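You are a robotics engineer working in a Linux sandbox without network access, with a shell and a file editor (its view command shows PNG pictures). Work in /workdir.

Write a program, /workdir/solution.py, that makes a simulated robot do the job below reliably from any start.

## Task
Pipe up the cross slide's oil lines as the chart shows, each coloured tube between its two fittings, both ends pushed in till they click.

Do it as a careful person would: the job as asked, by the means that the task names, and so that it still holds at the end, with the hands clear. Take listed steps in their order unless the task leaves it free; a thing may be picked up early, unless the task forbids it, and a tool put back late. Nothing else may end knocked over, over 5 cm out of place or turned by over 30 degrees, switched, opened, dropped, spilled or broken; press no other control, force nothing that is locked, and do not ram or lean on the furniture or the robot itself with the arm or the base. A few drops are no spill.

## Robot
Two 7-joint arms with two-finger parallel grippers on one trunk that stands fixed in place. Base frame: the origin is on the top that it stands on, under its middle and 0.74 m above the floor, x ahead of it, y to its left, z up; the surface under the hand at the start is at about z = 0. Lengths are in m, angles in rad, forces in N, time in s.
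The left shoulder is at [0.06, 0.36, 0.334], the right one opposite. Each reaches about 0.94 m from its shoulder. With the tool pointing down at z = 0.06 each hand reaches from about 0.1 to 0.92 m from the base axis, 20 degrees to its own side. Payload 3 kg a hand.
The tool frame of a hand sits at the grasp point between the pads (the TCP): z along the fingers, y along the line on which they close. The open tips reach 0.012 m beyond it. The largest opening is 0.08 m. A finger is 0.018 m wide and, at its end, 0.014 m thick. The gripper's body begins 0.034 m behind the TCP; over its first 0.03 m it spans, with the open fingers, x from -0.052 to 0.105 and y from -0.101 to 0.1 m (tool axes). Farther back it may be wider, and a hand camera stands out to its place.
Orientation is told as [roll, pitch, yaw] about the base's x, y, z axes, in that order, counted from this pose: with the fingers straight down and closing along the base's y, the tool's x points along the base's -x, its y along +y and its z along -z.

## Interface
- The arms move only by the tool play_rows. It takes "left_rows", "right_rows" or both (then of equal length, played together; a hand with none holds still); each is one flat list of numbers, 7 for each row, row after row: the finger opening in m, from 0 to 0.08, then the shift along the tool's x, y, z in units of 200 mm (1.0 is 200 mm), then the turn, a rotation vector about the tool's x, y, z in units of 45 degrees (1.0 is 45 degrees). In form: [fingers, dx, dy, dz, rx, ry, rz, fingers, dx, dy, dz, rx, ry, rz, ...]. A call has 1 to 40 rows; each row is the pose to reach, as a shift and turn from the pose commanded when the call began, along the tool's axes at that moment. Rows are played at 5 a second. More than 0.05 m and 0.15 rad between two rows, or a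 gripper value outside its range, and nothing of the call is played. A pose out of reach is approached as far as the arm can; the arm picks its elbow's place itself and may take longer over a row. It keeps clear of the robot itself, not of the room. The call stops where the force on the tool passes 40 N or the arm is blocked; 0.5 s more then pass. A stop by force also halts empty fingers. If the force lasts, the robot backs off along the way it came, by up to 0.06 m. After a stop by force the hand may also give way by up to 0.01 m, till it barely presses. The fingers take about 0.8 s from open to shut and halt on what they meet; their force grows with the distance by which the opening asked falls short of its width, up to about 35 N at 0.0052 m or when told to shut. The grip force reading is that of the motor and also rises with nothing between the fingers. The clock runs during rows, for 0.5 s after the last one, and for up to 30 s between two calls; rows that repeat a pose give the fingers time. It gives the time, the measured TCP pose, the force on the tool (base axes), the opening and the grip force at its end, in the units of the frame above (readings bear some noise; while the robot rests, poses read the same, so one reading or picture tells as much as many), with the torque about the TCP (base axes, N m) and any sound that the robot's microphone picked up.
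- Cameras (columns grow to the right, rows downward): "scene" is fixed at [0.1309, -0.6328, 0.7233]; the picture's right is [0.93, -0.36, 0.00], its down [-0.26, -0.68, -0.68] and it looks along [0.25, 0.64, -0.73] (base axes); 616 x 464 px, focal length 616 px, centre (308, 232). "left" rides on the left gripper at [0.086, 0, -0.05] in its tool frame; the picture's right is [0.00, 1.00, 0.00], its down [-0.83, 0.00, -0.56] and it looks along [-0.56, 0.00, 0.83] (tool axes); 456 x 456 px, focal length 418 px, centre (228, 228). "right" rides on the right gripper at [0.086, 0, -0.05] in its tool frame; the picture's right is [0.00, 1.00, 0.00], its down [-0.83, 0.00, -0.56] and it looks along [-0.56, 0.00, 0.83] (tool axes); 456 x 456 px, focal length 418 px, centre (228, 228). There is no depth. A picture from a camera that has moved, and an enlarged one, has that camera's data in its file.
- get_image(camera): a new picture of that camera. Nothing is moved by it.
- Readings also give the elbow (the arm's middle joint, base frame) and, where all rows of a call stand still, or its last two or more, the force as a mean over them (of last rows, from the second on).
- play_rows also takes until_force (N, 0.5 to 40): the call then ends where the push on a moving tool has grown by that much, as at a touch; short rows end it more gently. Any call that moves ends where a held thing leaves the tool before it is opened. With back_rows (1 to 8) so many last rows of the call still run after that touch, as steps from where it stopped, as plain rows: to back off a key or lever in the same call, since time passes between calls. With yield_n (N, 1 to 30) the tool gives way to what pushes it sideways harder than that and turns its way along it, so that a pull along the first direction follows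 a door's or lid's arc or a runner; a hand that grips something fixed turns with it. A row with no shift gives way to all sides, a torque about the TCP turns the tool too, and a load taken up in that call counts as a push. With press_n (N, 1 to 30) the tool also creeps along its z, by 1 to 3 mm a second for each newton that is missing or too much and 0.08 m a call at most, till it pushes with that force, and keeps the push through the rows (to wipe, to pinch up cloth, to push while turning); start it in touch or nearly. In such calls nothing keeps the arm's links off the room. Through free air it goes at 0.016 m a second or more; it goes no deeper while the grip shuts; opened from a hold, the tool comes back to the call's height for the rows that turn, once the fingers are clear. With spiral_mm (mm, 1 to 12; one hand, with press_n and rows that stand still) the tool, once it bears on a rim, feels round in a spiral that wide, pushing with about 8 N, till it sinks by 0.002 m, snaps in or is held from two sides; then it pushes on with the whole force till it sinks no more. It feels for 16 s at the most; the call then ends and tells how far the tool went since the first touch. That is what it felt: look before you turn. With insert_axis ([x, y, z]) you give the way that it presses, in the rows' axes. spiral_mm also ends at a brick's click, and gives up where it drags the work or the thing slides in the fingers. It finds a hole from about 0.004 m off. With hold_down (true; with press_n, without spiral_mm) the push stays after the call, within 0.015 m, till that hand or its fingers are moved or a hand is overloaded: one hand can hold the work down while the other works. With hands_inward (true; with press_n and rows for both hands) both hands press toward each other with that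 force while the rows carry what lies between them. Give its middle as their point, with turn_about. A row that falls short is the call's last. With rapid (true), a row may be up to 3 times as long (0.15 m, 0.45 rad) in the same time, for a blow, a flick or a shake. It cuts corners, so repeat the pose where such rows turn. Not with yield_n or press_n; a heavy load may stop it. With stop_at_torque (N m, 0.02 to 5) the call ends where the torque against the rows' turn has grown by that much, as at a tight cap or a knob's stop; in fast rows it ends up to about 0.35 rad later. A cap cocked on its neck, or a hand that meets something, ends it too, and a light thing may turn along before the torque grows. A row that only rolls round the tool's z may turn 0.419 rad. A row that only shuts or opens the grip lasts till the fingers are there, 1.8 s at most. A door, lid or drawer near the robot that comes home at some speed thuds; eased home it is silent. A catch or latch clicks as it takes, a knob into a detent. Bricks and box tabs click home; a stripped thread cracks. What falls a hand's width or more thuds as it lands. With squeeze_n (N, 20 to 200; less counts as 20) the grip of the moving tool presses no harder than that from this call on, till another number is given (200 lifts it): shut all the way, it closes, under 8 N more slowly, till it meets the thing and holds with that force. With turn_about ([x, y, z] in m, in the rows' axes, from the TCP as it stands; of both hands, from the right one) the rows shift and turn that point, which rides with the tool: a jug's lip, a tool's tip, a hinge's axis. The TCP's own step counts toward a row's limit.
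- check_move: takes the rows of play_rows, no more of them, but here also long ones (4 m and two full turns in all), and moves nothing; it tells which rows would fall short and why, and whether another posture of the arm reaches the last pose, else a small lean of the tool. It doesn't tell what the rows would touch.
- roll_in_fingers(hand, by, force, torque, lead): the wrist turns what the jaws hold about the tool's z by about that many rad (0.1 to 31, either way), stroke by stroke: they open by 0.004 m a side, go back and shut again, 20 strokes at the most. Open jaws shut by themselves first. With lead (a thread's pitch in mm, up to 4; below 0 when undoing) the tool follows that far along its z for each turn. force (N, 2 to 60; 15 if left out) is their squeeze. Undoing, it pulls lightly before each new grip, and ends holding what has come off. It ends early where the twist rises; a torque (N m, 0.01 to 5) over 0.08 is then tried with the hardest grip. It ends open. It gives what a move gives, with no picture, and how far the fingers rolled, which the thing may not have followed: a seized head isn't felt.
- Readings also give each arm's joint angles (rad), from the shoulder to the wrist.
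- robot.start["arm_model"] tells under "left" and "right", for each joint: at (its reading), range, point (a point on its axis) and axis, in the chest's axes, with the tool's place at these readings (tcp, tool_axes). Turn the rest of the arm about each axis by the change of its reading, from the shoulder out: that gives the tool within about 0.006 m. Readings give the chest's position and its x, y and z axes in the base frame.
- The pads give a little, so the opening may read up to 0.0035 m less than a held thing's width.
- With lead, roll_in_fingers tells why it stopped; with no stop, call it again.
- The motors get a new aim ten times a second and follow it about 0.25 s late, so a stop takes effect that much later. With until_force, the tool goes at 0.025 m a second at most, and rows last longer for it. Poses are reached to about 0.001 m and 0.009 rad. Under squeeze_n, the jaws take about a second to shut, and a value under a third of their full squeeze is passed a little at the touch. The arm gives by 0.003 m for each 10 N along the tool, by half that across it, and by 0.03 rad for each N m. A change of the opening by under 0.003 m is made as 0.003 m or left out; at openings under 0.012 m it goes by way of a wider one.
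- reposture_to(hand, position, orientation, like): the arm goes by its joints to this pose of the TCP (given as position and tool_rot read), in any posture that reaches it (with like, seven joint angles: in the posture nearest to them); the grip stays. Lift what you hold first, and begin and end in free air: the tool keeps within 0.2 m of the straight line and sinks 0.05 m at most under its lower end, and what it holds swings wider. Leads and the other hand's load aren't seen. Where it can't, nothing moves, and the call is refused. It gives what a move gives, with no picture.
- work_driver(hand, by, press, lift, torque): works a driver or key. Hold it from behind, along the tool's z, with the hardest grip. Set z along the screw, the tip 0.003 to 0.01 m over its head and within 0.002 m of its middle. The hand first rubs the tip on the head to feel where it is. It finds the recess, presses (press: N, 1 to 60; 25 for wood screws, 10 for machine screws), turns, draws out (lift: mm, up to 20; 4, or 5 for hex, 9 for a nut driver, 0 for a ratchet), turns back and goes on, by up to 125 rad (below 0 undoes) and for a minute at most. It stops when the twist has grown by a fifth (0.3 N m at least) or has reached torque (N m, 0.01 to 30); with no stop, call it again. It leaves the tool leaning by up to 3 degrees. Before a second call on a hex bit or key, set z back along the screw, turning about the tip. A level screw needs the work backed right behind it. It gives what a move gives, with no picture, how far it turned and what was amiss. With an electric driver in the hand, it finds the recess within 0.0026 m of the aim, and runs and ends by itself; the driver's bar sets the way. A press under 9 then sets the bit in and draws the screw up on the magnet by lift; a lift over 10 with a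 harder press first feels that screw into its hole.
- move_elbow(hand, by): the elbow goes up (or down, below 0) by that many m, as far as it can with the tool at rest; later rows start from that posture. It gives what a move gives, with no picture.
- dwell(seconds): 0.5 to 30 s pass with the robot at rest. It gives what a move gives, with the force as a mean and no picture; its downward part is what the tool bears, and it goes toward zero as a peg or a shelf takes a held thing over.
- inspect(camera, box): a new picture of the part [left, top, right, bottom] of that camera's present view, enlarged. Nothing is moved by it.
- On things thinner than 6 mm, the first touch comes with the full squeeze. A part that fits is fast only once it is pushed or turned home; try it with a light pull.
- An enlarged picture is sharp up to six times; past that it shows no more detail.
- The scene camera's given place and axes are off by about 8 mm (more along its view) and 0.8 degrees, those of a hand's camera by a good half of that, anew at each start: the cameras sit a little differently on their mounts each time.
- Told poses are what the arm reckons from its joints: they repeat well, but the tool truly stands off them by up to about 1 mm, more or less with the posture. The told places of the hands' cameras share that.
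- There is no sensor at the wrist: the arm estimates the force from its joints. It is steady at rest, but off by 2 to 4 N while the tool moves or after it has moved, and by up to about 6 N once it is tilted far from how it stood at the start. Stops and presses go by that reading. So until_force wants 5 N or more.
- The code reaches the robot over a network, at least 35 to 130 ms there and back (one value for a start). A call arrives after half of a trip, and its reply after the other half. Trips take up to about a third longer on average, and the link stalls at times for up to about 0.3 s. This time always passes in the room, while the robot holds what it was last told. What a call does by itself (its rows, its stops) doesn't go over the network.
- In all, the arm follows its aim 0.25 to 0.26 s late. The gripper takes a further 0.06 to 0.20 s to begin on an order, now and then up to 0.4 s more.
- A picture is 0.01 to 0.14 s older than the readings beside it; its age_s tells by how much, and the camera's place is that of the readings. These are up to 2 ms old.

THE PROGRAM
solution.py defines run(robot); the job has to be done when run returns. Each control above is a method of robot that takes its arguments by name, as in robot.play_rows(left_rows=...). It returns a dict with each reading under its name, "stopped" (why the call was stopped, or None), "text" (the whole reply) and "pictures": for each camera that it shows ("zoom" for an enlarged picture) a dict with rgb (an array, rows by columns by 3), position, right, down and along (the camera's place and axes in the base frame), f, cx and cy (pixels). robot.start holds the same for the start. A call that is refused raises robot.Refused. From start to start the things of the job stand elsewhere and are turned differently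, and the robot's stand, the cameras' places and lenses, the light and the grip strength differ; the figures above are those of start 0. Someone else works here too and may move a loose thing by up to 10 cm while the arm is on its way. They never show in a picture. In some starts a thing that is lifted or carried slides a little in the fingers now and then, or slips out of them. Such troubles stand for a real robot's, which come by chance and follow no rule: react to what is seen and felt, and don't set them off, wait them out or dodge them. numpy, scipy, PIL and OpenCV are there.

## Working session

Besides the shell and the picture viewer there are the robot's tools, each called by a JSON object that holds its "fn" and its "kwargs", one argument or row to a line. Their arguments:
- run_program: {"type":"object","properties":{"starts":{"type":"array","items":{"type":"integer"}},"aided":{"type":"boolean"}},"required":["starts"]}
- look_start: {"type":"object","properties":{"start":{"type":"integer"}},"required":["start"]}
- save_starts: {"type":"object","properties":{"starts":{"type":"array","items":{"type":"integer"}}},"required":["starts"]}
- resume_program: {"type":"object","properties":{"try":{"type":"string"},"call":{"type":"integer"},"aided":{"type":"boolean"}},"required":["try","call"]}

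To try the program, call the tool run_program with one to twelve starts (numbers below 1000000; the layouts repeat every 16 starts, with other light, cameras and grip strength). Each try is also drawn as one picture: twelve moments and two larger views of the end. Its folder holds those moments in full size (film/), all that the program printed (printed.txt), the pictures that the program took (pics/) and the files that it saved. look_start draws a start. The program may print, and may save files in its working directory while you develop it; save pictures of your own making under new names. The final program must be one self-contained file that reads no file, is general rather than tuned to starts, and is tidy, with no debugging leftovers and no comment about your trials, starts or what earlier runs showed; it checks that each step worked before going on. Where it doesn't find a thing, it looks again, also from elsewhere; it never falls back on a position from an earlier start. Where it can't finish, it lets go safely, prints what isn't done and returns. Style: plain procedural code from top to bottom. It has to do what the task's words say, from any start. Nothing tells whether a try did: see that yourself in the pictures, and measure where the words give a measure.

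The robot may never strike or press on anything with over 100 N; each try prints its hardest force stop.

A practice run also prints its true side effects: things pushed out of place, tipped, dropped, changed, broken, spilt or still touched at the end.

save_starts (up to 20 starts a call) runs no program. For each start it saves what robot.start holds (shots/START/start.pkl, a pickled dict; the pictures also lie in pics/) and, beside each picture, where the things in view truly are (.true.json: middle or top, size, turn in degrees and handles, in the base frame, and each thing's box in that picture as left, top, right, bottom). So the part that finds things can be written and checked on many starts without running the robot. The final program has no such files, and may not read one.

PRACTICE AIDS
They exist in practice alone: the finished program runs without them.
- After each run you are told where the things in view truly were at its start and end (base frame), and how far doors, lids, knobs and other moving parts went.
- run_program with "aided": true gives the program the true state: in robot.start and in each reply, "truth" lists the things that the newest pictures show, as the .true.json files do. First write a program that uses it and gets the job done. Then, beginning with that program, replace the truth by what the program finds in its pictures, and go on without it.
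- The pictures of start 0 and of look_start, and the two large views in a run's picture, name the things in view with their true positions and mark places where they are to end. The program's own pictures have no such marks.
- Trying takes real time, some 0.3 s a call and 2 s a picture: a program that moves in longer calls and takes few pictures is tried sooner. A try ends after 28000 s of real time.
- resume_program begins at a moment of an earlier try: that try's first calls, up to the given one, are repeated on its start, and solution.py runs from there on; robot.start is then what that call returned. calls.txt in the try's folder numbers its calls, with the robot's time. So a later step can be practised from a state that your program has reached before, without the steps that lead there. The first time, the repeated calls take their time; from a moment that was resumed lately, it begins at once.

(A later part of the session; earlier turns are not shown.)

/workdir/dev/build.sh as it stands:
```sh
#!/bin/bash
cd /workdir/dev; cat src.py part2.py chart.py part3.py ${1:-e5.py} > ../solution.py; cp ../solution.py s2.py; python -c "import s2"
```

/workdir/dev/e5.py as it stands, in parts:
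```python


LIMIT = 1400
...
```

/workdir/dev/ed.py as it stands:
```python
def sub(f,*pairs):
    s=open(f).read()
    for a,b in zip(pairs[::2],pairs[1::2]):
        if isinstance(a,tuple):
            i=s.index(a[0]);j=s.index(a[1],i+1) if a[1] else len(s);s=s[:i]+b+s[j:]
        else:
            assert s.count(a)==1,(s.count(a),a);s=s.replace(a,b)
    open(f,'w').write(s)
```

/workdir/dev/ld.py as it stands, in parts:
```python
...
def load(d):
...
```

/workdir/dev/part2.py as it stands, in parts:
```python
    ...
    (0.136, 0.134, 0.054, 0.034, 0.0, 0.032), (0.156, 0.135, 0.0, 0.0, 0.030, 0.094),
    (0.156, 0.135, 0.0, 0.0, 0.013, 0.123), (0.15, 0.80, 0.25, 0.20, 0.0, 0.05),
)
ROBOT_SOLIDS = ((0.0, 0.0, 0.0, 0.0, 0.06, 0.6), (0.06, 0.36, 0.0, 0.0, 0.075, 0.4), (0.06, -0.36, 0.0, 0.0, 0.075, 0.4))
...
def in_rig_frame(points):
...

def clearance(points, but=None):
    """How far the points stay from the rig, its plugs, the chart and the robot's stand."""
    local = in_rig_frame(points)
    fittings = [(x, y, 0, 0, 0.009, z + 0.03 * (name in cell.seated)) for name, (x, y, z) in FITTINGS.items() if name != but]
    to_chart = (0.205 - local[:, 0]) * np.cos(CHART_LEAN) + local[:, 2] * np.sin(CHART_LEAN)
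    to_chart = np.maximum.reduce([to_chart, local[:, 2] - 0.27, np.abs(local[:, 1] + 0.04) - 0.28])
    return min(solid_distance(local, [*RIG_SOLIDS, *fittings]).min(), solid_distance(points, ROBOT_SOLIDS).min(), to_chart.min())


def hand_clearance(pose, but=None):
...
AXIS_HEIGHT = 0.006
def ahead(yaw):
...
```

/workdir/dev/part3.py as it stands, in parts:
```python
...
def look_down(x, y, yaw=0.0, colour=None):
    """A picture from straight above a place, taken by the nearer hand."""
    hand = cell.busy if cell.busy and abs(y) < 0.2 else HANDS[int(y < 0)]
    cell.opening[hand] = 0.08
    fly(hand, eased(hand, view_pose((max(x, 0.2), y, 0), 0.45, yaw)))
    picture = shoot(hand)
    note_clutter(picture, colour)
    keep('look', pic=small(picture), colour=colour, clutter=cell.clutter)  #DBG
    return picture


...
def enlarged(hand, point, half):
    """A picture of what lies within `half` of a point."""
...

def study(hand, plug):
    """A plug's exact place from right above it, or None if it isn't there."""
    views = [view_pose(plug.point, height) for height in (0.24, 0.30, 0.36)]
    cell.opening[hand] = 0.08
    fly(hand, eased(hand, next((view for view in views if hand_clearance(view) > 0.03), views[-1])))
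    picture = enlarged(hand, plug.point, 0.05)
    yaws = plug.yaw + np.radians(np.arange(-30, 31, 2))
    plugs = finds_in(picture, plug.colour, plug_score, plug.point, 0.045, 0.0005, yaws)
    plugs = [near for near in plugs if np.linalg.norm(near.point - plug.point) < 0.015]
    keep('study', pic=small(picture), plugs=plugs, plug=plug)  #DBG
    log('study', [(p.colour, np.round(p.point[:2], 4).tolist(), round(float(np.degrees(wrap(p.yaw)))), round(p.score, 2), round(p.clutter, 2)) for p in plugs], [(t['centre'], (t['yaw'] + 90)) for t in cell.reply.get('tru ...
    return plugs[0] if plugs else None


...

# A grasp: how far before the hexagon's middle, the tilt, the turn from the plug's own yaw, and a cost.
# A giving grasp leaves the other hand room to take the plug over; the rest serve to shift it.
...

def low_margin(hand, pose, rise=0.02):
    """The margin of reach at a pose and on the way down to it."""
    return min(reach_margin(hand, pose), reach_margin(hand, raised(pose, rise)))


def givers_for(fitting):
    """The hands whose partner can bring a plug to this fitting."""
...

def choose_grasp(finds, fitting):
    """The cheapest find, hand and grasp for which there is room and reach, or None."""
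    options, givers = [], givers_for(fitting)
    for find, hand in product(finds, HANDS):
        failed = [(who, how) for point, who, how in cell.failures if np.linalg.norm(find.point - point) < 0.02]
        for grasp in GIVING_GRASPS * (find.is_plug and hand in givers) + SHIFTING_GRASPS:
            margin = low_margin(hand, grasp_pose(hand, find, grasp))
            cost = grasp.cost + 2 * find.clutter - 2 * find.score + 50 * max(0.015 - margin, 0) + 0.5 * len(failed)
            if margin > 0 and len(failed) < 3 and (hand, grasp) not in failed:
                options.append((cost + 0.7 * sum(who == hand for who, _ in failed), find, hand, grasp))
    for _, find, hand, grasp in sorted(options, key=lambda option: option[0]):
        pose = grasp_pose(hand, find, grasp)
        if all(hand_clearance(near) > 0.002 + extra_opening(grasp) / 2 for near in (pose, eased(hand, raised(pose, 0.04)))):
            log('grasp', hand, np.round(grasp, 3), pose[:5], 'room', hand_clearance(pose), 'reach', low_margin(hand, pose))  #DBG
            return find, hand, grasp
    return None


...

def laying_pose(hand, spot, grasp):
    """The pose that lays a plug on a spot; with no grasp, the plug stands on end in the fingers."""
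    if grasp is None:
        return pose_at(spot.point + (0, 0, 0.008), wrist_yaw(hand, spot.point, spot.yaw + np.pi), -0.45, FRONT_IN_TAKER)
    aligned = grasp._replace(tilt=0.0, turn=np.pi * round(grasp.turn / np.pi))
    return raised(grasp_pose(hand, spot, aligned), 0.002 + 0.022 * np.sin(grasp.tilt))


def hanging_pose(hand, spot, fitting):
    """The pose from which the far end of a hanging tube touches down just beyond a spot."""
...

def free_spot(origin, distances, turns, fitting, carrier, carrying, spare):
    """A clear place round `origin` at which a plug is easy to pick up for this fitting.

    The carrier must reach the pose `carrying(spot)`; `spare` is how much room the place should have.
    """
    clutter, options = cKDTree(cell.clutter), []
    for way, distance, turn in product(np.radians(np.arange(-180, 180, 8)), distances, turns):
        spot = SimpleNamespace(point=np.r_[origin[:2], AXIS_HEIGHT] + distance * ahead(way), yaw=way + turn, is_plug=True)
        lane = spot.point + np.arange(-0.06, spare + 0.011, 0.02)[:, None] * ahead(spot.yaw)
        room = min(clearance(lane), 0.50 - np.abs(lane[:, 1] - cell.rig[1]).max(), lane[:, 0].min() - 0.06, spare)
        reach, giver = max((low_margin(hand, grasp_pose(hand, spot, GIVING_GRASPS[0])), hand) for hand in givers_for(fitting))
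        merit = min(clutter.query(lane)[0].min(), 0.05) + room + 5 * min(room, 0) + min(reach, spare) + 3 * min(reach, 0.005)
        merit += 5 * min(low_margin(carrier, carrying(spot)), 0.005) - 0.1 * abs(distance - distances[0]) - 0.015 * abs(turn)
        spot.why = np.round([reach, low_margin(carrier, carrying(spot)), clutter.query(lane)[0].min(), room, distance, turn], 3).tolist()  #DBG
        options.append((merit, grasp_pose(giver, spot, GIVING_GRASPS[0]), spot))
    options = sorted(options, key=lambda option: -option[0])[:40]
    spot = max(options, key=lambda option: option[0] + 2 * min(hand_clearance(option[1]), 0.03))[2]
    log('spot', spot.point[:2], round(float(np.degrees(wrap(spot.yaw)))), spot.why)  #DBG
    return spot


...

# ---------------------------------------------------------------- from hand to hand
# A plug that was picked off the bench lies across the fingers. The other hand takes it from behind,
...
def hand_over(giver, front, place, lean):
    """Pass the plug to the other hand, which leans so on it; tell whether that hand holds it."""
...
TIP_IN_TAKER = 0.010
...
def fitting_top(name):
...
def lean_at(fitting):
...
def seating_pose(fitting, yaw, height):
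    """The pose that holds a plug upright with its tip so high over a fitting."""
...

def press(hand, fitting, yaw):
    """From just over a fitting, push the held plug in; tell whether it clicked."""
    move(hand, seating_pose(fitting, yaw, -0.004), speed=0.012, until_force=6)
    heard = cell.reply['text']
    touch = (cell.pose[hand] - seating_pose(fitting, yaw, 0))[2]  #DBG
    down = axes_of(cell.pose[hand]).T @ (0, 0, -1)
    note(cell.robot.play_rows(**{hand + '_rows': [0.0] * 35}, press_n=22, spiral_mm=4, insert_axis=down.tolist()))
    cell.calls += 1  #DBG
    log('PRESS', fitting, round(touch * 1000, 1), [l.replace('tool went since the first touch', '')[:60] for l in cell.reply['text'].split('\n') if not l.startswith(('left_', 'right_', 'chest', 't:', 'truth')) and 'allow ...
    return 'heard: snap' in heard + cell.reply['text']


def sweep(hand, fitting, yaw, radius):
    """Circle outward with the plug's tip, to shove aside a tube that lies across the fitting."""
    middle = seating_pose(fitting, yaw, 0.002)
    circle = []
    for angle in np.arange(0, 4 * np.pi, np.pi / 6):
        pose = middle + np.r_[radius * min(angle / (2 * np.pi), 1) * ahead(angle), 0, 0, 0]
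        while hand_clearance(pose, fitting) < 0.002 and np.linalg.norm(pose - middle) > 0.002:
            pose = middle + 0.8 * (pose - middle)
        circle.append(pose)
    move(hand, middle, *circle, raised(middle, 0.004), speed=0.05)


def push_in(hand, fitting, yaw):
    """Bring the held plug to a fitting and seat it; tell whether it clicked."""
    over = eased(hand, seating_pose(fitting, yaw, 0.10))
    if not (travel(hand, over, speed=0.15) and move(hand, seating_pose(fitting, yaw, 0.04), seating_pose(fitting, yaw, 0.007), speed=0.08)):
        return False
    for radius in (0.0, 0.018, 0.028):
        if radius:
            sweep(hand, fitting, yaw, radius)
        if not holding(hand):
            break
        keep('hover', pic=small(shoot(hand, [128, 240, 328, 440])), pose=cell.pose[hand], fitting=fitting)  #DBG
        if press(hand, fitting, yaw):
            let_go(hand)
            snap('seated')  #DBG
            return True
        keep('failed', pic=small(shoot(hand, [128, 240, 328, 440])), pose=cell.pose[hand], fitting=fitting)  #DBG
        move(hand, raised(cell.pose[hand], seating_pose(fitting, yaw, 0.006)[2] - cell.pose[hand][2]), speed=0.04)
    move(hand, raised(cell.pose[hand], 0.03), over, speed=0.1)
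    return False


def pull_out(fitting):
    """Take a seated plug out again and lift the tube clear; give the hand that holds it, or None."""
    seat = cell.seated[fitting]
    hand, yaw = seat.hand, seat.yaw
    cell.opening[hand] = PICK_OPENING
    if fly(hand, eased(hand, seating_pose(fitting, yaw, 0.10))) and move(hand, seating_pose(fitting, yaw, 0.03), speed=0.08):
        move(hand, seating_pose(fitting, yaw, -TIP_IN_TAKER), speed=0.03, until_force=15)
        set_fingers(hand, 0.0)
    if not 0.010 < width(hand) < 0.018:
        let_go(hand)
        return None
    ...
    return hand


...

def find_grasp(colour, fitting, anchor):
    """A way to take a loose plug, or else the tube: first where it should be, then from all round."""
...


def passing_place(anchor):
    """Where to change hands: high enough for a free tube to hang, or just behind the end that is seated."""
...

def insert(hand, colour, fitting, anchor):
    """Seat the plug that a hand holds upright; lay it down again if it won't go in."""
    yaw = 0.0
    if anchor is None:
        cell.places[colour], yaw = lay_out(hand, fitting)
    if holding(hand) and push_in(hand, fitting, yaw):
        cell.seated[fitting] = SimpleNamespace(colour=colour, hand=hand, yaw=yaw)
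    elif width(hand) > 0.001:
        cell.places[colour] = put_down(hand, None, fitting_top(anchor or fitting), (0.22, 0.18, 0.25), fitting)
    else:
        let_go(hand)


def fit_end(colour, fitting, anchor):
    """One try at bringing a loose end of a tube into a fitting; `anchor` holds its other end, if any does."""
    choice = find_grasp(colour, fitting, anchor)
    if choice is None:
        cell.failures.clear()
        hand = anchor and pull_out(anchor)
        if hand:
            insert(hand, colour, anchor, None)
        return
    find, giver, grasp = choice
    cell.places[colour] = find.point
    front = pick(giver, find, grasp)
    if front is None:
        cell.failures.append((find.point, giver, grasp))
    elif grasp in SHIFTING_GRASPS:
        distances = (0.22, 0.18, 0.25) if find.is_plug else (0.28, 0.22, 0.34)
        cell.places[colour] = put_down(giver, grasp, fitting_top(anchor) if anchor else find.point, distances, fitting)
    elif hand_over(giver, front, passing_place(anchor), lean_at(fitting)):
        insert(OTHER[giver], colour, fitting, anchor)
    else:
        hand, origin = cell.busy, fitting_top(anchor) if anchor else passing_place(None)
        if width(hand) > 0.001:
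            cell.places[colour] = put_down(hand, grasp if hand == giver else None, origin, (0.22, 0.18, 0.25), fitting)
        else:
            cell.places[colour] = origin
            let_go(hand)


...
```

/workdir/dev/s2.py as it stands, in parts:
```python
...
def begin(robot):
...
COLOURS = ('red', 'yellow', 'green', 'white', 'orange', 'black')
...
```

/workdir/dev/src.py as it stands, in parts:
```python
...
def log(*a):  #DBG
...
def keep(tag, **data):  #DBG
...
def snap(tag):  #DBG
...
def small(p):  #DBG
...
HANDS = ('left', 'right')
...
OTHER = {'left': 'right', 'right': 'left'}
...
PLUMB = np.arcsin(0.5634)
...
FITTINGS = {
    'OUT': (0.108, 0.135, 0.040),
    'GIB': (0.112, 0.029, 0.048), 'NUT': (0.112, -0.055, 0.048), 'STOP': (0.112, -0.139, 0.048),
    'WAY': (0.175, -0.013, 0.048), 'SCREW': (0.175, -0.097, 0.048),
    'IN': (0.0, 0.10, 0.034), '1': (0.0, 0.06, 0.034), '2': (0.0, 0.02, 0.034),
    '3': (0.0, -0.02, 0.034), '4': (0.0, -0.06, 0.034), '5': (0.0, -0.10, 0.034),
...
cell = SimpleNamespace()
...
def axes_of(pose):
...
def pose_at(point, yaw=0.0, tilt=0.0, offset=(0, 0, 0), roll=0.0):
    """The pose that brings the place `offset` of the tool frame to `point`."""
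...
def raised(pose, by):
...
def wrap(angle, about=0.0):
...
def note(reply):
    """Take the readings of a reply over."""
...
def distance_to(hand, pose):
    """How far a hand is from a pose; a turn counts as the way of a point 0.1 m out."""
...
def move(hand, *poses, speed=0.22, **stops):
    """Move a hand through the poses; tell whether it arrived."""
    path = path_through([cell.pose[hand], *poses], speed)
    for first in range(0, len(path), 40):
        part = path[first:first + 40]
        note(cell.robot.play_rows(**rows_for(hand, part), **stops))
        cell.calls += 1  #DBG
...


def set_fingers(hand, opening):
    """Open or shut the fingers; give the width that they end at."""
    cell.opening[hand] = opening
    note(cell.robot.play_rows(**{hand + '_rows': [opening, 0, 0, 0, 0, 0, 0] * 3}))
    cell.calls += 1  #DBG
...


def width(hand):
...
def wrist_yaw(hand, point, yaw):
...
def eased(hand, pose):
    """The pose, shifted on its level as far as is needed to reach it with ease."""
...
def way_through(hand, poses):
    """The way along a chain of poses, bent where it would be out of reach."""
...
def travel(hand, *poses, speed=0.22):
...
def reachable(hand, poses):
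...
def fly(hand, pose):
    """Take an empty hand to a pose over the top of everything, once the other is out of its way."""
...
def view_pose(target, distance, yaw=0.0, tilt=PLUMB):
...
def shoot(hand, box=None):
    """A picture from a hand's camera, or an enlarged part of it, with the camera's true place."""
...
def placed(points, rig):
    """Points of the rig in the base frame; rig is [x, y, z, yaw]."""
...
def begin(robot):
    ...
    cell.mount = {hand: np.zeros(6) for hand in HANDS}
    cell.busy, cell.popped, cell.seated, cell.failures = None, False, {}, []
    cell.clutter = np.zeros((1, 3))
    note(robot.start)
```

View /workdir/dev/m.png

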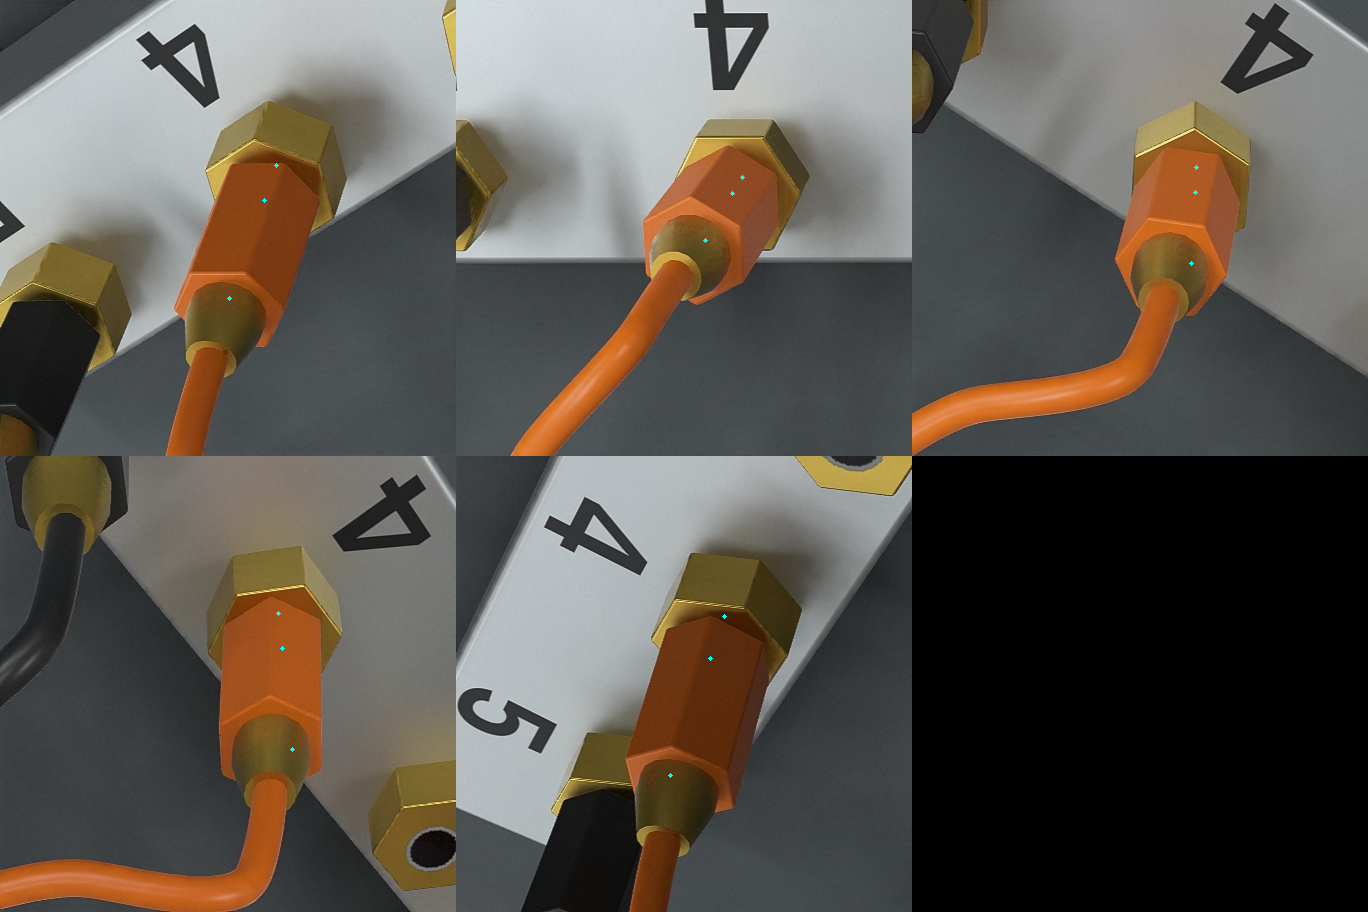

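```bash
cd /workdir/dev; mkdir -p old/v21; cp src.py part2.py chart.py part3.py e5.py old/v21/; cat > p1.py <<'E'
from ed import sub
sub('src.py',
"""    for first in range(0, len(path), 40):
        part = path[first:first + 40]
""",
"""    rows = 40 if np.ptp(path, axis=0)[3:].sum() < 3 else 22
    for first in range(0, len(path), rows):
        part = path[first:first + rows]
""",
"""def set_fingers(hand, opening):""", """def set_fingers(hand, opening, **how):""",
"""[opening, 0, 0, 0, 0, 0, 0] * 3}))""", """[opening, 0, 0, 0, 0, 0, 0] * 3}, **how))""",
"""    cell.busy, cell.popped, cell.seated, cell.failures = None, False, {}, []
""",
"""    cell.busy, cell.popped, cell.seated, cell.failures = None, False, {}, []
    cell.tried_spots = {name: [] for name in FITTINGS}
    cell.regrips = {name: 0 for name in FITTINGS}
""")

sub('part2.py',
"""    (0.156, 0.135, 0.0, 0.0, 0.013, 0.123), (0.15, 0.80, 0.25, 0.20, 0.0, 0.05),
""",
"""    (0.156, 0.135, 0.0, 0.0, 0.013, 0.123), (0.15, 0.80, 0.25, 0.20, 0.0, 0.05), (0.96, 0.0, 0.5, 2.0, 0.0, 2.0),
""",
"the rig, its plugs, the chart and the robot's stand", "the rig, its plugs, the chart, the wall and the robot's stand")

sub('part3.py',
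"""view_pose((max(x, 0.2), y, 0), 0.45, yaw)""", """view_pose((np.clip(x, 0.2, cell.rig[0] + 0.17), y, 0), 0.45, yaw)""",
("def study(hand, plug):", "    picture = enlarged(hand, plug.point, 0.05)"),
'''def hover(hand, point):
    """Bring the camera over a point on the bench, as low and as plumb as there is room for."""
    views = [eased(hand, view_pose(point, height, 0.0, tilt)) for tilt in (PLUMB, 0.3, 0.0) for height in (0.24, 0.30, 0.36)]
    cell.opening[hand] = 0.08
    fly(hand, max(views, key=lambda view: min(hand_clearance(view), 0.03)))


def study(hand, plug):
    """A plug's exact place from right above it, or None if it isn't there."""
''',
("# A grasp: how far", "def low_margin"),
'''# A grasp: how far before the hexagon's middle, the tilt, the turn from the plug's own yaw, the opening and a cost.
# A giving grasp leaves the other hand room to take the plug over. The rest serve to shift it:
# by its hexagon or, where that is hemmed in, by the tube behind it.
Grasp = namedtuple('Grasp', 'forward tilt turn opening cost')
PICK_OPENING = 0.026


def shifting_grasps(forward, opening, cost):
    return tuple(Grasp(forward, tilt, flip + skew, opening + 0.018 * abs(skew), cost + 0.5 * tilt + 0.15 * flip + 0.7 * abs(skew))
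                 for tilt, flip, skew in product((0.0, 0.35, 0.7), (0.0, np.pi), (0.0, -0.35, 0.35, -0.7, 0.7)))


GIVING_GRASPS = (Grasp(0.0125, 0.0, 0.0, PICK_OPENING, 0.0), Grasp(0.0105, 0.25, 0.0, PICK_OPENING, 0.5))
PLUG_GRASPS = shifting_grasps(-0.002, PICK_OPENING, 1.4)
NECK_GRASPS = shifting_grasps(-0.036, 0.017, 2.6) + shifting_grasps(-0.055, 0.019, 3.0)
TUBE_GRASPS = shifting_grasps(0.0, 0.02, 1.4)
Failure = namedtuple('Failure', 'point hand grasp blocked')
FRONT_IN_TAKER = np.array([0.0, 0.0, 0.022])
HANGING_LENGTH, HANGING_OFFSET = 0.30, 0.035


def grasp_pose(hand, find, grasp):
    point = find.point + grasp.forward * ahead(find.yaw)
    on_hexagon = find.is_plug and grasp.forward > -0.02
    point[2] = 0.0114 * np.cos(grasp.tilt) + 0.009 * np.sin(grasp.tilt) + (0.002 if on_hexagon else 0.0005)
    return pose_at(point, wrist_yaw(hand, point, find.yaw + grasp.turn), grasp.tilt)


''',
("def choose_grasp(", "def laying_pose"),
'''def grasp_cost(find, hand, grasp, failures):
    """What speaks against a grasp, after these failures at the same place."""
    cost = grasp.cost + 2 * find.clutter - 2 * find.score
    for failure in failures:
        same_part = abs(failure.grasp.forward - grasp.forward) < 0.017
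        cost += 0.4 + 0.7 * (failure.hand == hand) + (3.0 if failure.blocked else 0.5) * same_part
        cost += 9.0 * (failure.hand == hand and failure.grasp == grasp)
    return cost


def choose_grasp(finds, fitting):
    """The cheapest find, hand and grasp for which there is room and reach, or None."""
    options, givers = [], givers_for(fitting)
    for find, hand in product(finds, HANDS):
        failures = [failure for failure in cell.failures if np.linalg.norm(find.point - failure.point) < 0.015]
        grasps = GIVING_GRASPS * (hand in givers) + PLUG_GRASPS + NECK_GRASPS if find.is_plug else TUBE_GRASPS
        for grasp in grasps * (len(failures) < (4 if find.is_plug else 1)):
            margin = low_margin(hand, grasp_pose(hand, find, grasp))
            if margin > 0:
                options.append((grasp_cost(find, hand, grasp, failures) + 50 * max(0.015 - margin, 0), find, hand, grasp))
    for _, find, hand, grasp in sorted(options, key=lambda option: option[0]):
        pose, needed = grasp_pose(hand, find, grasp), 0.002 + (grasp.opening - PICK_OPENING) / 2
        if all(hand_clearance(near) > max(needed, 0.0) for near in (pose, eased(hand, raised(pose, 0.04)))):
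            log('grasp', hand, np.round(grasp, 3), pose[:5], 'room', hand_clearance(pose), 'reach', low_margin(hand, pose))  #DBG
            return find, hand, grasp
    return None


def holding(hand, grasp=GIVING_GRASPS[0]):
    """Whether the fingers are shut on a plug; with a shifting grasp, on any part of a tube."""
    return 0.010 < width(hand) < 0.0145 if grasp in GIVING_GRASPS else 0.0007 < width(hand) < 0.018


def let_go(hand):
    set_fingers(hand, PICK_OPENING)
    here = cell.pose[hand]
    move(hand, raised(here, 0.025), speed=0.1)
    travel(hand, eased(hand, raised(here, 0.14)), speed=0.15)


def pick(hand, find, grasp):
    """Take a find and lift it; give the place of the hexagon's front in the hand, or None."""
    cell.failures.append(Failure(find.point, hand, grasp, False))
    hover(hand, find.point)
    find = study(hand, find) if find.is_plug else find
    if find is None:
        return None
    here, pose = cell.pose[hand], grasp_pose(hand, find, grasp)
    low, near, over = raised(pose, 0.016), eased(hand, raised(pose, 0.04)), eased(hand, raised(pose, 0.11))
    height = max(here[2], over[2]) + 0.07 * (hand_clearance(near) < 0.06)
    cell.opening[hand] = grasp.opening
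    if not travel(hand, pose_at((*here[:2], height), here[3]), eased(hand, pose_at((*over[:2], height), pose[3])), speed=0.18):
        return None
    way = way_through(hand, [over, near]) + [low]
    if not reachable(hand, way + [pose]):
        return None
    if move(hand, *way, speed=0.12):
        move(hand, pose, speed=0.014, until_force=9)
    if np.linalg.norm(cell.pose[hand][:3] - pose[:3]) > 0.005:
        cell.failures[-1] = cell.failures[-1]._replace(blocked=True)
    else:
        set_fingers(hand, 0.0)
        front = (find.point + 0.011 * ahead(find.yaw) - cell.pose[hand][:3]) @ axes_of(cell.pose[hand])
        if holding(hand, grasp) and move(hand, low, near, over, speed=0.12) and holding(hand, grasp):
            cell.failures.clear()
            return front
        if holding(hand, grasp):
            move(hand, low, speed=0.08)
    let_go(hand)
    return None


''',
("def free_spot(", "# ---------------------------------------------------------------- from hand to hand"),
'''def free_spot(origin, distances, turns, fitting, carrier, carrying, scatter, drawback):
    """A clear place round `origin` at which a plug is easy to pick up for this fitting.

    The carrier must reach the pose `carrying(spot)`, and the plug may land short or long by `scatter`.
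    """
    clutter, givers, options = cKDTree(cell.clutter), givers_for(fitting), []
    spare = 0.03 + scatter
    for way, distance, turn in product(np.radians(np.arange(-180, 180, 8)), distances, turns):
        spot = SimpleNamespace(point=np.r_[origin[:2], AXIS_HEIGHT] + distance * ahead(way), yaw=way + turn, is_plug=True)
        lane = spot.point + np.arange(-0.06, spare + 0.011, 0.02)[:, None] * ahead(spot.yaw)
        x, y, _ = in_rig_frame(lane).T
        room = min(clearance(lane), 0.50 - np.abs(y).max(), 0.33 - x.max(), lane[:, 0].min() - 0.06, spare)
        reach, giver = max((low_margin(hand, grasp_pose(hand, spot, GIVING_GRASPS[0])), hand) for hand in givers)
        merit = min(clutter.query(lane)[0].min(), 0.05) + room + 5 * min(room, 0) + min(reach, spare) + 3 * min(reach, 0.005)
        merit += 5 * min(low_margin(carrier, carrying(spot)), 0.005) - 0.1 * abs(distance - distances[0]) - 0.015 * abs(turn)
        merit -= drawback(spot) + 0.03 * sum(np.linalg.norm(spot.point - tried) < 0.07 for tried in cell.tried_spots[fitting])
        spot.why = np.round([reach, low_margin(carrier, carrying(spot)), clutter.query(lane)[0].min(), room, distance, turn, drawback(spot)], 3).tolist()  #DBG
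        options.append((merit, grasp_pose(giver, spot, GIVING_GRASPS[0]), spot))

    def with_room_for_hands(option):
        merit, pose, spot = option
        landings = [hand_clearance(pose + np.r_[by * ahead(spot.yaw), 0, 0, 0]) for by in (-scatter, 0, scatter)]
        return merit + 2 * np.minimum(landings, 0.03).mean() + 3 * min(hand_clearance(carrying(spot)), 0.01)

    spot = max(sorted(options, key=lambda option: -option[0])[:40], key=with_room_for_hands)[2]
    cell.tried_spots[fitting].append(spot.point)
    log('spot', spot.point[:2], round(float(np.degrees(wrap(spot.yaw)))), spot.why)  #DBG
    return spot


def put_down(hand, grasp, origin, distances, fitting):
    """Lay what the hand holds on a free spot round `origin`; give that place."""
    def across_rig(spot):
        trail = np.linspace(spot.point, (*origin[:2], AXIS_HEIGHT), 12)
        return 0.05 * (clearance(trail) < 0 < clearance(trail[-1:]))

    spot = free_spot(origin, distances, (0.0, -0.6, 0.6), fitting, hand, lambda spot: laying_pose(hand, spot, grasp), 0.0, across_rig)
    here, pose = cell.pose[hand], laying_pose(hand, spot, grasp)
    while hand_clearance(pose) < 0.005 and pose[2] < 0.1:
        pose = raised(pose, 0.005)
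    upright = [pose_at((*end[:2], max(here[2], 0.16)), end[3]) for end in (here, pose)]
    if travel(hand, *upright, eased(hand, raised(pose, 0.04)), speed=0.15) and move(hand, raised(pose, 0.015), speed=0.08):
        move(hand, pose, speed=0.02, until_force=7)
    let_go(hand)
    snap('put')  #DBG
    return spot.point


def lay_out(hand, fitting):
    """With the tube hanging from an upright plug, trail its far end onto the bench; give that place and the hand's yaw."""
    def hanging(spot):
        return hanging_pose(hand, spot, fitting)

    def twist(spot):
        return 0.08 * max(abs(wrap(spot.yaw - hanging(spot)[3])) - 1.3, 0)

    spot = free_spot(fitting_top(fitting), (0.25,), (0.0,), cell.partner[fitting], hand, hanging, 0.04, twist)
    start = hanging(spot)
    travel(hand, eased(hand, raised(start, 0.1)), eased(hand, raised(start, 0.03)), speed=0.15)
    snap('hang')  #DBG
    touched = start - np.r_[0.06 * ahead(spot.yaw), 0, 0, 0]
    travel(hand, start, raised(touched, -0.05), eased(hand, seating_pose(fitting, start[3], 0.09)), speed=0.1)
    snap('laid')  #DBG
    return spot.point, start[3]


''',
("def press(hand", "def sweep("),
'''def bear_down(hand, **how):
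    down = axes_of(cell.pose[hand]).T @ (0, 0, -1)
    note(cell.robot.play_rows(**{hand + '_rows': [0.0] * 35}, press_n=22, insert_axis=down.tolist(), **how))
    cell.calls += 1  #DBG


def press(hand, fitting, yaw):
    """From just over a fitting, push the held plug in; tell whether it clicked."""
    move(hand, seating_pose(fitting, yaw, -0.004), speed=0.012, until_force=6)
    heard = cell.reply['text']
    touch = (cell.pose[hand] - seating_pose(fitting, yaw, 0))[2]  #DBG
    bear_down(hand, spiral_mm=4)
    log('PRESS', fitting, round(touch * 1000, 1), [l.replace('tool went since the first touch', '')[:60] for l in cell.reply['text'].split('\\n') if not l.startswith(('left_', 'right_', 'chest', 't:', 'truth')) and 'allow' not in l and 'it sank and' not in l], np.round((cell.pose[hand] - seating_pose(fitting, yaw, -0.01))[:3] * 1000, 1), width(hand))  #DBG
    return 'heard: snap' in heard + cell.reply['text']


def release(hand, fitting):
    """Let a seated plug go. The fingers spread as they rise, so that its tube slides off them."""
    set_fingers(hand, PICK_OPENING)
    here = cell.pose[hand]
    move(hand, raised(here, 0.02), speed=0.1)
    spread = fitting_top(fitting) + (0, 0, 0.02) + np.outer((-0.05, -0.035, 0.035, 0.05), axes_of(here)[:, 1])
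    set_fingers(hand, 0.07 if clearance(spread, fitting) > 0.008 else 0.04)
    move(hand, raised(here, 0.08), speed=0.05)
    travel(hand, eased(hand, raised(here, 0.16)), speed=0.12)


''',
"""        if press(hand, fitting, yaw):
            let_go(hand)
""", """        if press(hand, fitting, yaw):
            release(hand, fitting)
""",
("def pull_out(", "def find_grasp("),
'''def regrip(fitting):
    """Take hold of a seated plug, each time from another side; give the hand that holds it, or None."""
    hand, yaw = cell.seated[fitting].hand, cell.seated[fitting].yaw
    grips = [seating_pose(fitting, yaw + turn, -TIP_IN_TAKER) for turn in (0.0, 0.6, -0.6, 1.1, -1.1)]
    grips = grips[:1] + [grip for grip in grips[1:] if hand_clearance(grip, fitting) > 0.003 and low_margin(hand, grip) > 0]
    grip = grips[cell.regrips[fitting] % len(grips)]
    cell.regrips[fitting] += 1
    cell.opening[hand] = PICK_OPENING
    if not fly(hand, eased(hand, raised(grip, 0.14))):
        return None
    if move(hand, raised(grip, 0.04), speed=0.08):
        move(hand, grip, speed=0.02, until_force=12)
    if distance_to(hand, grip) < 0.006:
        set_fingers(hand, 0.0, yield_n=3)
        if holding(hand):
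            return hand
    release(hand, fitting)
    return None


def push_home(fitting):
    hand = regrip(fitting)
    if hand:
        bear_down(hand)
        log('HOME', fitting, [l[:60] for l in cell.reply['text'].split('\\n') if not l.startswith(('left_', 'right_', 'chest', 't:', 'truth'))])  #DBG
        release(hand, fitting)


def pull_out(fitting):
    """Take a seated plug out again and lift the tube clear; give the hand that holds it, or None."""
    hand = regrip(fitting)
    if hand:
        grip, popped = cell.pose[hand], cell.popped
        move(hand, raised(grip, 0.03), speed=0.03)
        del cell.seated[fitting]
        cell.popped = popped
        travel(hand, eased(hand, raised(grip, 0.39)), speed=0.1)
    return hand


# ---------------------------------------------------------------- checking the seats
# A plug's outline is fitted to enlarged pictures from several sides, each lined up by the outline of the fitting.

CHECK_VIEWS = (('left', -1.2, -0.2), ('left', -0.4, -0.05), ('right', 0.4, -0.05), ('right', 1.2, -0.2))


def check_seats():
    """Look at the seated plugs; forget those that are out, and give those that stand too high."""
    pictures = {name: [] for name in cell.seated}
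    for hand, yaw, tilt in CHECK_VIEWS[::-1 if cell.busy == 'right' else 1]:
        cell.opening[hand] = 0.08
        fly(hand, eased(hand, view_pose(placed((0.07, 0, 0.05), cell.rig), 0.35, yaw, tilt)))
        keep('whole', pic=small(shoot(hand)), truth=cell.reply.get('truth'))  #DBG
        for name in pictures:
            pictures[name].append(enlarged(hand, fitting_top(name) + (0, 0, 0.01), 0.03))
    keep('check', pics={n: [small(p) for p in v] for n, v in pictures.items()}, seated={n: s.colour for n, s in cell.seated.items()}, rig=cell.rig, truth=cell.reply.get('truth'))  #DBG
    cell.popped = False
    return []


# ---------------------------------------------------------------- the job

''',
("def insert(hand", None),
'''def insert(hand, colour, fitting, anchor):
    """Seat the plug that a hand holds upright; lay it down again if it won't go in."""
    yaw = 0.0
    if anchor is None and holding(hand):
        cell.places[colour], yaw = lay_out(hand, fitting)
    if holding(hand) and push_in(hand, fitting, yaw):
        cell.seated[fitting] = SimpleNamespace(colour=colour, hand=hand, yaw=yaw)
    else:
        set_aside(hand, None, colour, fitting, anchor)


def set_aside(hand, grasp, colour, fitting, anchor):
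    """Lay down what is left in a hand, within the length of its tube."""
    if width(hand) < 0.0007:
        let_go(hand)
    elif anchor:
        cell.places[colour] = put_down(hand, grasp, fitting_top(anchor), (0.22, 0.18, 0.25), fitting)
    else:
        cell.places[colour] = put_down(hand, grasp, cell.places[colour], (0.12, 0.16, 0.08), fitting)


def fit_end(colour, fitting, anchor):
    """One try at bringing a loose end of a tube into a fitting; `anchor` holds its other end, if any does.

    Tell whether there was anything to try.
    """
    choice = find_grasp(colour, fitting, anchor)
    if choice is None:
        cell.failures.clear()
        hand = anchor and pull_out(anchor)
        if hand:
            insert(hand, colour, anchor, None)
        return bool(anchor)
    find, giver, grasp = choice
    cell.places[colour] = find.point
    front = pick(giver, find, grasp)
    if front is None:
        return True
    if grasp in GIVING_GRASPS:
        if hand_over(giver, front, passing_place(anchor), lean_at(fitting)):
            insert(OTHER[giver], colour, fitting, anchor)
        else:
            set_aside(cell.busy, grasp if cell.busy == giver else None, colour, fitting, anchor)
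    elif anchor:
        set_aside(giver, grasp, colour, fitting, anchor)
    else:
        cell.places[colour] = put_down(giver, grasp, find.point, (0.22, 0.18, 0.25) if find.is_plug else (0.28, 0.22, 0.34), fitting)
    return True


def connect(colour, ends):
    """Seat both ends of a tube, the one at the oiler or else the one at the manifold first."""
    for _ in range(16):
        empty = [name for name in ends if name not in cell.seated]
        if not empty: return  #DBG
        cell.colour = colour; log('=====', colour, empty[0])  #DBG
        if not empty or not fit_end(colour, empty[0], next((name for name in ends if name in cell.seated), None)):
            print(colour[0] + '??', end=' ')  #DBG
            break
        print(colour[0] + empty[0] + '-+'[empty[0] in cell.seated] + str(round(cell.reply['t'])) + 'pop' * cell.popped, end=' ')  #DBG
        if cell.popped:
            check_seats()
        if cell.reply['t'] > LIMIT: return  #DBG
''')
E
python p1.py && ./build.sh && tail -5 ../runs/021_start13/calls.txt | cut -c1-150; tail -3 ../runs/021_start15/calls.txt | cut -c1-150;  grep -c . ../runs/021_start13/log.txt; tail -4 ../runs/021_start13/log.txt | cut -c1-200
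```

```text
489 1053.7 s get_image
490 1055.9 s play_rows
491 1056.0 s get_image
492 1060.6 s play_rows
493 1061.8 s play_rows
563 1164.2 s get_image
564 1168.3 s play_rows
565 1169.5 s play_rows
499
[490 1056] left to [0.2385, -0.019, 0.2616, 0.6, -0.1] miss [0, 0, 0, 2, 0, -2] q [0.09, -0.57, 1.06, 2.55, 0.48, 0.96, 1.38] F [-1.4, 1.5, 1.6] w 0.08  
[491 1056] CHECK {'5': [1.0, 0.8, 0.56], 'SCREW': [0.77, 0.67, 0.43], '1': [1.0, 1.0, 1.0], 'WAY': [1.0, 1.0, 0.55], 'OUT': [0.98, 0.95, 1.0], 'IN': [0.61, 0.6, 0.98], '4': [1.0, 1.0, 1.0], 'STOP': [1
[492 1061] left to [0.4, 0.58, 0.38, 0.0, 0.5985] miss [1, 0, 0, -1, -1, -3] q [-0.1, -0.13, -0.32, 2.06, -0.27, 1.76, -0.39] F [-1.2, 2.0, 2.2] w 0.08  
[493 1062] right to [0.4, -0.58, 0.38, 0.0, 0.5985] miss [0, 0, 0, 0, -3, 0] q [-0.7, -0.13, 0.25, 2.06, -0.22, 1.74, -0.44] F [0.4, 0.5, 2.3] w 0.08  
```

```bash
cd /workdir/dev; cat > p2.py <<'E'
from ed import sub
sub('part3.py',
"max(needed, 0.0)", "max(needed, 0.001)",
("    hand = regrip(fitting)\n    if hand:\n        grip, popped", "# ---------------------------------------------------------------- checking"),
'''    hand = regrip(fitting)
    if hand is None:
        return None
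    grip, popped = cell.pose[hand], cell.popped
    move(hand, raised(grip, 0.03), speed=0.03)
    if not holding(hand):
        let_go(hand)
        return None
    del cell.seated[fitting]
    cell.popped = popped
    travel(hand, eased(hand, raised(grip, 0.39)), speed=0.1)
    return hand


''')
E
python p2.py; cat > mkres.py <<'E'
import sys,subprocess,re
from ld import *
D={}
for name in sys.argv[2:]:
    run,call=name.split(':'); call=int(call)
    e=[e for e in load('/workdir/runs/'+run) if e['tag']=='rig'][0]
    t=[float(l.split()[1]) for l in open(f'/workdir/runs/{run}/calls.txt') if l.split()[0]==str(call)][0]
    seats={};colour=None;last=None
    for l in open(f'/workdir/runs/{run}/log.txt'):
        if int(l[1:].split()[0])>call: break
        if '=====' in l: colour=l.split()[3]
        m=re.search(r'\] (left|right) to (\[[^\]]*\])',l)
        if m: last=(m[1],eval(m[2])[3])
        if ' PRESS ' in l and 'snap' in l: seats[l.split()[3]]=(colour,*last)
    D[t]=dict(run=run,call=call,rig=e['rig'].tolist(),mount={h: v.tolist() for h, v in e['mount'].items()},seats=seats)
head=f'''

LIMIT = 99999
STATES = {D}
def restore(robot):
    begin(robot)
    s = STATES[min(STATES, key=lambda t: abs(t - robot.start['t']))]
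    cell.calls = s['call']
    cell.rig = np.array(s['rig'])
    cell.mount = {{h: np.array(v) for h, v in s['mount'].items()}}
    cell.seated = {{n: SimpleNamespace(colour=c, hand=h, yaw=y) for n, (c, h, y) in s['seats'].items()}}
    cell.lines = {{'red': ('OUT', 'IN'), 'yellow': ('1', 'WAY'), 'green': ('2', 'GIB'), 'white': ('3', 'NUT'), 'orange': ('4', 'STOP'), 'black': ('5', 'SCREW')}}
    cell.partner = {{a: b for ends in cell.lines.values() for a, b in (ends, ends[::-1])}}
    cell.places = {{c: cell.rig[:3] for c in COLOURS}}
    cell.colour = 'red'
    return s['run']
def truth(colour, hand):
    r = cell.robot.get_image(camera=hand)
    return [t['centre'] for t in r.get('truth', []) if t['name'] == colour + ' tube end']
'''
open('er.py','w').write(head+open(sys.argv[1]).read())
subprocess.run(['./build.sh','er.py'])
print(D)
E
cat > r3.py <<'E'
def run(robot):
    name = restore(robot)
    check_seats()
    fitting = '4' if name.endswith('13') else 'IN'
    push_home(fitting)
    check_seats()
E
python mkres.py r3.py 021_start13:493 021_start15:565 | cut -c1-2000
```

```text
{1061.8: {'run': '021_start13', 'call': 493, 'rig': [0.2689373258515748, 0.04997515556859974, -4.602328431733493e-06, -0.003799193684733709], 'mount': {'left': [0.003965879631422503, 0.003977609779369412, 0.009334625164796481, 0.004782034399070662, -0.0031698047318240376, -0.0015023146034560738], 'right': [-0.0037653269646353207, 0.0020403517291943517, 0.005412443498744762, -0.0008169505885617818, -0.0073490055469509095, 0.0004628963366026465]}, 'seats': {'5': ('black', 'right', 1.0), 'SCREW': ('black', 'left', 0.0), '1': ('yellow', 'left', -1.0), 'WAY': ('yellow', 'right', 0.0), 'OUT': ('red', 'right', 0.0), 'IN': ('red', 'right', 0.0), '4': ('orange', 'right', 1.0), 'STOP': ('orange',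 'left', 0.0), '2': ('green', 'left', -1.0), 'GIB': ('green', 'right', 0.0), '3': ('white', 'right', 1.0), 'NUT': ('white', 'left', 0.0)}}, 1169.5: {'run': '021_start15', 'call': 565, 'rig': [0.31992109022818266, 0.15062124905050764, -2.1967456930766822e-05, -0.0003197155197001268], 'mount': {'left': [0.000851686223481511, 0.0015262138859454164, -0.006700477141238899, 0.006769588825235706, 0.015359506954971054, -0.004541274816806071], 'right': [-0.0004245011757962424, 0.00226157730536587, 0.0015009993989071359, -1.587635248297234e-05, 0.0012619724740116993, -0.0007706904405089828]}, 'seats': {'5': ('black', 'right', 1.0), 'SCREW': ('black', 'left', 0.0), '4': ('orange', 'left', 0.6063), 'STOP': ('orange', 'left', 0.0), '1': ('yellow', 'right', 1.0), 'WAY': ('yellow', 'left', 0.0), 'OUT': ('red', 'left', 0.0), 'IN': ('red', 'right', 0.0), '2': ('green', 'left', 0.2691), 'GIB': ('green', 'left', 0.0), '3': ('white', 'right', 1.0), 'NUT': ('white', 'left', 0.0)}}}
```

{"fn": "resume_program", "kwargs": {
  "try": "021_start13",
  "call": 493,
  "aided": true
}}

```text
start 13: the program ran to its end; ended at 1123 s after 124 calls; force stops 0; side effects: none; picture: runs/026_start13/film.png
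truly, at the start (base frame, m): red oil tube middle [0.458, -0.256, 0.004]; red tube end middle [0.35, -0.232, 0.006], turned -91.0 degrees; red tube end middle [0.355, -0.285, 0.006], turned -87.0 degrees; yellow oil tube middle [0.298, 0.284, 0.003]; yellow tube end middle [0.189, 0.288, 0.006], turned -79.0 degrees; yellow tube end middle [0.199, 0.239, 0.006], turned -79.0 degrees; green oil tube middle [0.407, -0.32, 0.003]; green tube end middle [0.304, -0.356, 0.006], turned -58.0 degrees; green tube end middle [0.331, -0.398, 0.006], turned -58.0 degrees; white oil tube middle [0.456, 0.497, 0.003]; white tube end middle [0.348, 0.491, 0.006], turned -74.0 degrees; white tube end middle [0.362, 0.443, 0.006], turned -74.0 degrees; orange oil tube middle [0.307, 0.372, 0.003]; orange tube end middle [0.207, 0.415, 0.006], turned -100.0 degrees; orange tube end middle [0.198, 0.366, 0.006], turned -100.0 degrees; black oil tube middle [0.24, -0.146, 0.003]
truly, at the end (base frame, m): red oil tube middle [0.323, 0.103, 0.078]; red tube end middle [0.377, 0.185, 0.05], turned 179.0 degrees; red tube end middle [0.269, 0.15, 0.044], turned -143.0 degrees; yellow oil tube middle [0.338, 0.041, 0.071]; yellow tube end middle [0.444, 0.037, 0.058], turned -3.0 degrees; yellow tube end middle [0.269, 0.11, 0.044], turned 27.0 degrees; green oil tube middle [0.337, 0.015, 0.071]; green tube end middle [0.381, 0.078, 0.058], turned -179.0 degrees; green tube end middle [0.269, 0.07, 0.044], turned -58.0 degrees; white oil tube middle [0.336, -0.029, 0.062]; white tube end middle [0.381, -0.005, 0.058], turned -59.0 degrees; white tube end middle [0.269, 0.029, 0.044], turned -122.0 degrees; orange oil tube middle [0.351, -0.001, 0.066]; orange tube end middle [0.269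, -0.01, 0.044], turned -123.0 degrees; orange tube end middle [0.38, -0.089, 0.058], turned 0.0 degrees; black oil tube middle [0.358, -0.003, 0.062]
```

{"fn": "resume_program", "kwargs": {
  "try": "021_start15",
  "call": 565,
  "aided": true
}}

```text
start 15: the program ran to its end; ended at 1252 s after 123 calls; force stops 9, the hardest at 50 N; side effects: none; picture: runs/027_start15/film.png
truly, at the start (base frame, m): red oil tube middle [0.305, -0.152, 0.004]; red tube end middle [0.198, -0.128, 0.006], turned -90.0 degrees; red tube end middle [0.201, -0.178, 0.006], turned -88.0 degrees; yellow oil tube middle [0.474, 0.363, 0.003]; yellow tube end middle [0.386, 0.426, 0.006], turned -115.0 degrees; yellow tube end middle [0.365, 0.381, 0.006], turned -115.0 degrees; green oil tube middle [0.327, -0.208, 0.004]; green tube end middle [0.221, -0.222, 0.006], turned -70.0 degrees; green tube end middle [0.233, -0.268, 0.006], turned -68.0 degrees; white oil tube middle [0.477, 0.515, 0.003]; white tube end middle [0.4, 0.592, 0.006], turned -122.0 degrees; white tube end middle [0.374, 0.549, 0.006], turned -122.0 degrees; orange oil tube middle [0.335, 0.317, 0.006]; orange tube end middle [0.252, 0.383, 0.006], turned -118.0 degrees; orange tube end middle [0.229, 0.338, 0.006], turned -118.0 degrees; black oil tube middle [0.465, -0.068, 0.003]
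truly, at the end (base frame, m): red oil tube middle [0.388, -0.071, 0.003]; red tube end middle [0.437, -0.17, 0.006], turned 50.0 degrees; red tube end middle [0.51, -0.093, 0.006], turned 69.0 degrees; yellow oil tube middle [0.426, 0.21, 0.06]; yellow tube end middle [0.319, 0.21, 0.045], turned -116.0 degrees; yellow tube end middle [0.495, 0.137, 0.064], turned -1.0 degrees; green oil tube middle [0.269, -0.084, 0.004]; green tube end middle [0.273, -0.186, 0.006], turned 7.0 degrees; green tube end middle [0.243, -0.187, 0.007], turned -25.0 degrees; white oil tube middle [0.477, 0.515, 0.003]; white tube end middle [0.4, 0.592, 0.006], turned -122.0 degrees; white tube end middle [0.374, 0.549, 0.006], turned -122.0 degrees; orange oil tube middle [0.329, 0.081, 0.085]; orange tube end middle [0.319, 0.09, 0.044], turned 35.0 degrees; orange tube end middle [0.431, 0.011, 0.058], turned 32.0 degrees; black oil tube middle [0.412, 0.108, 0.065]
```

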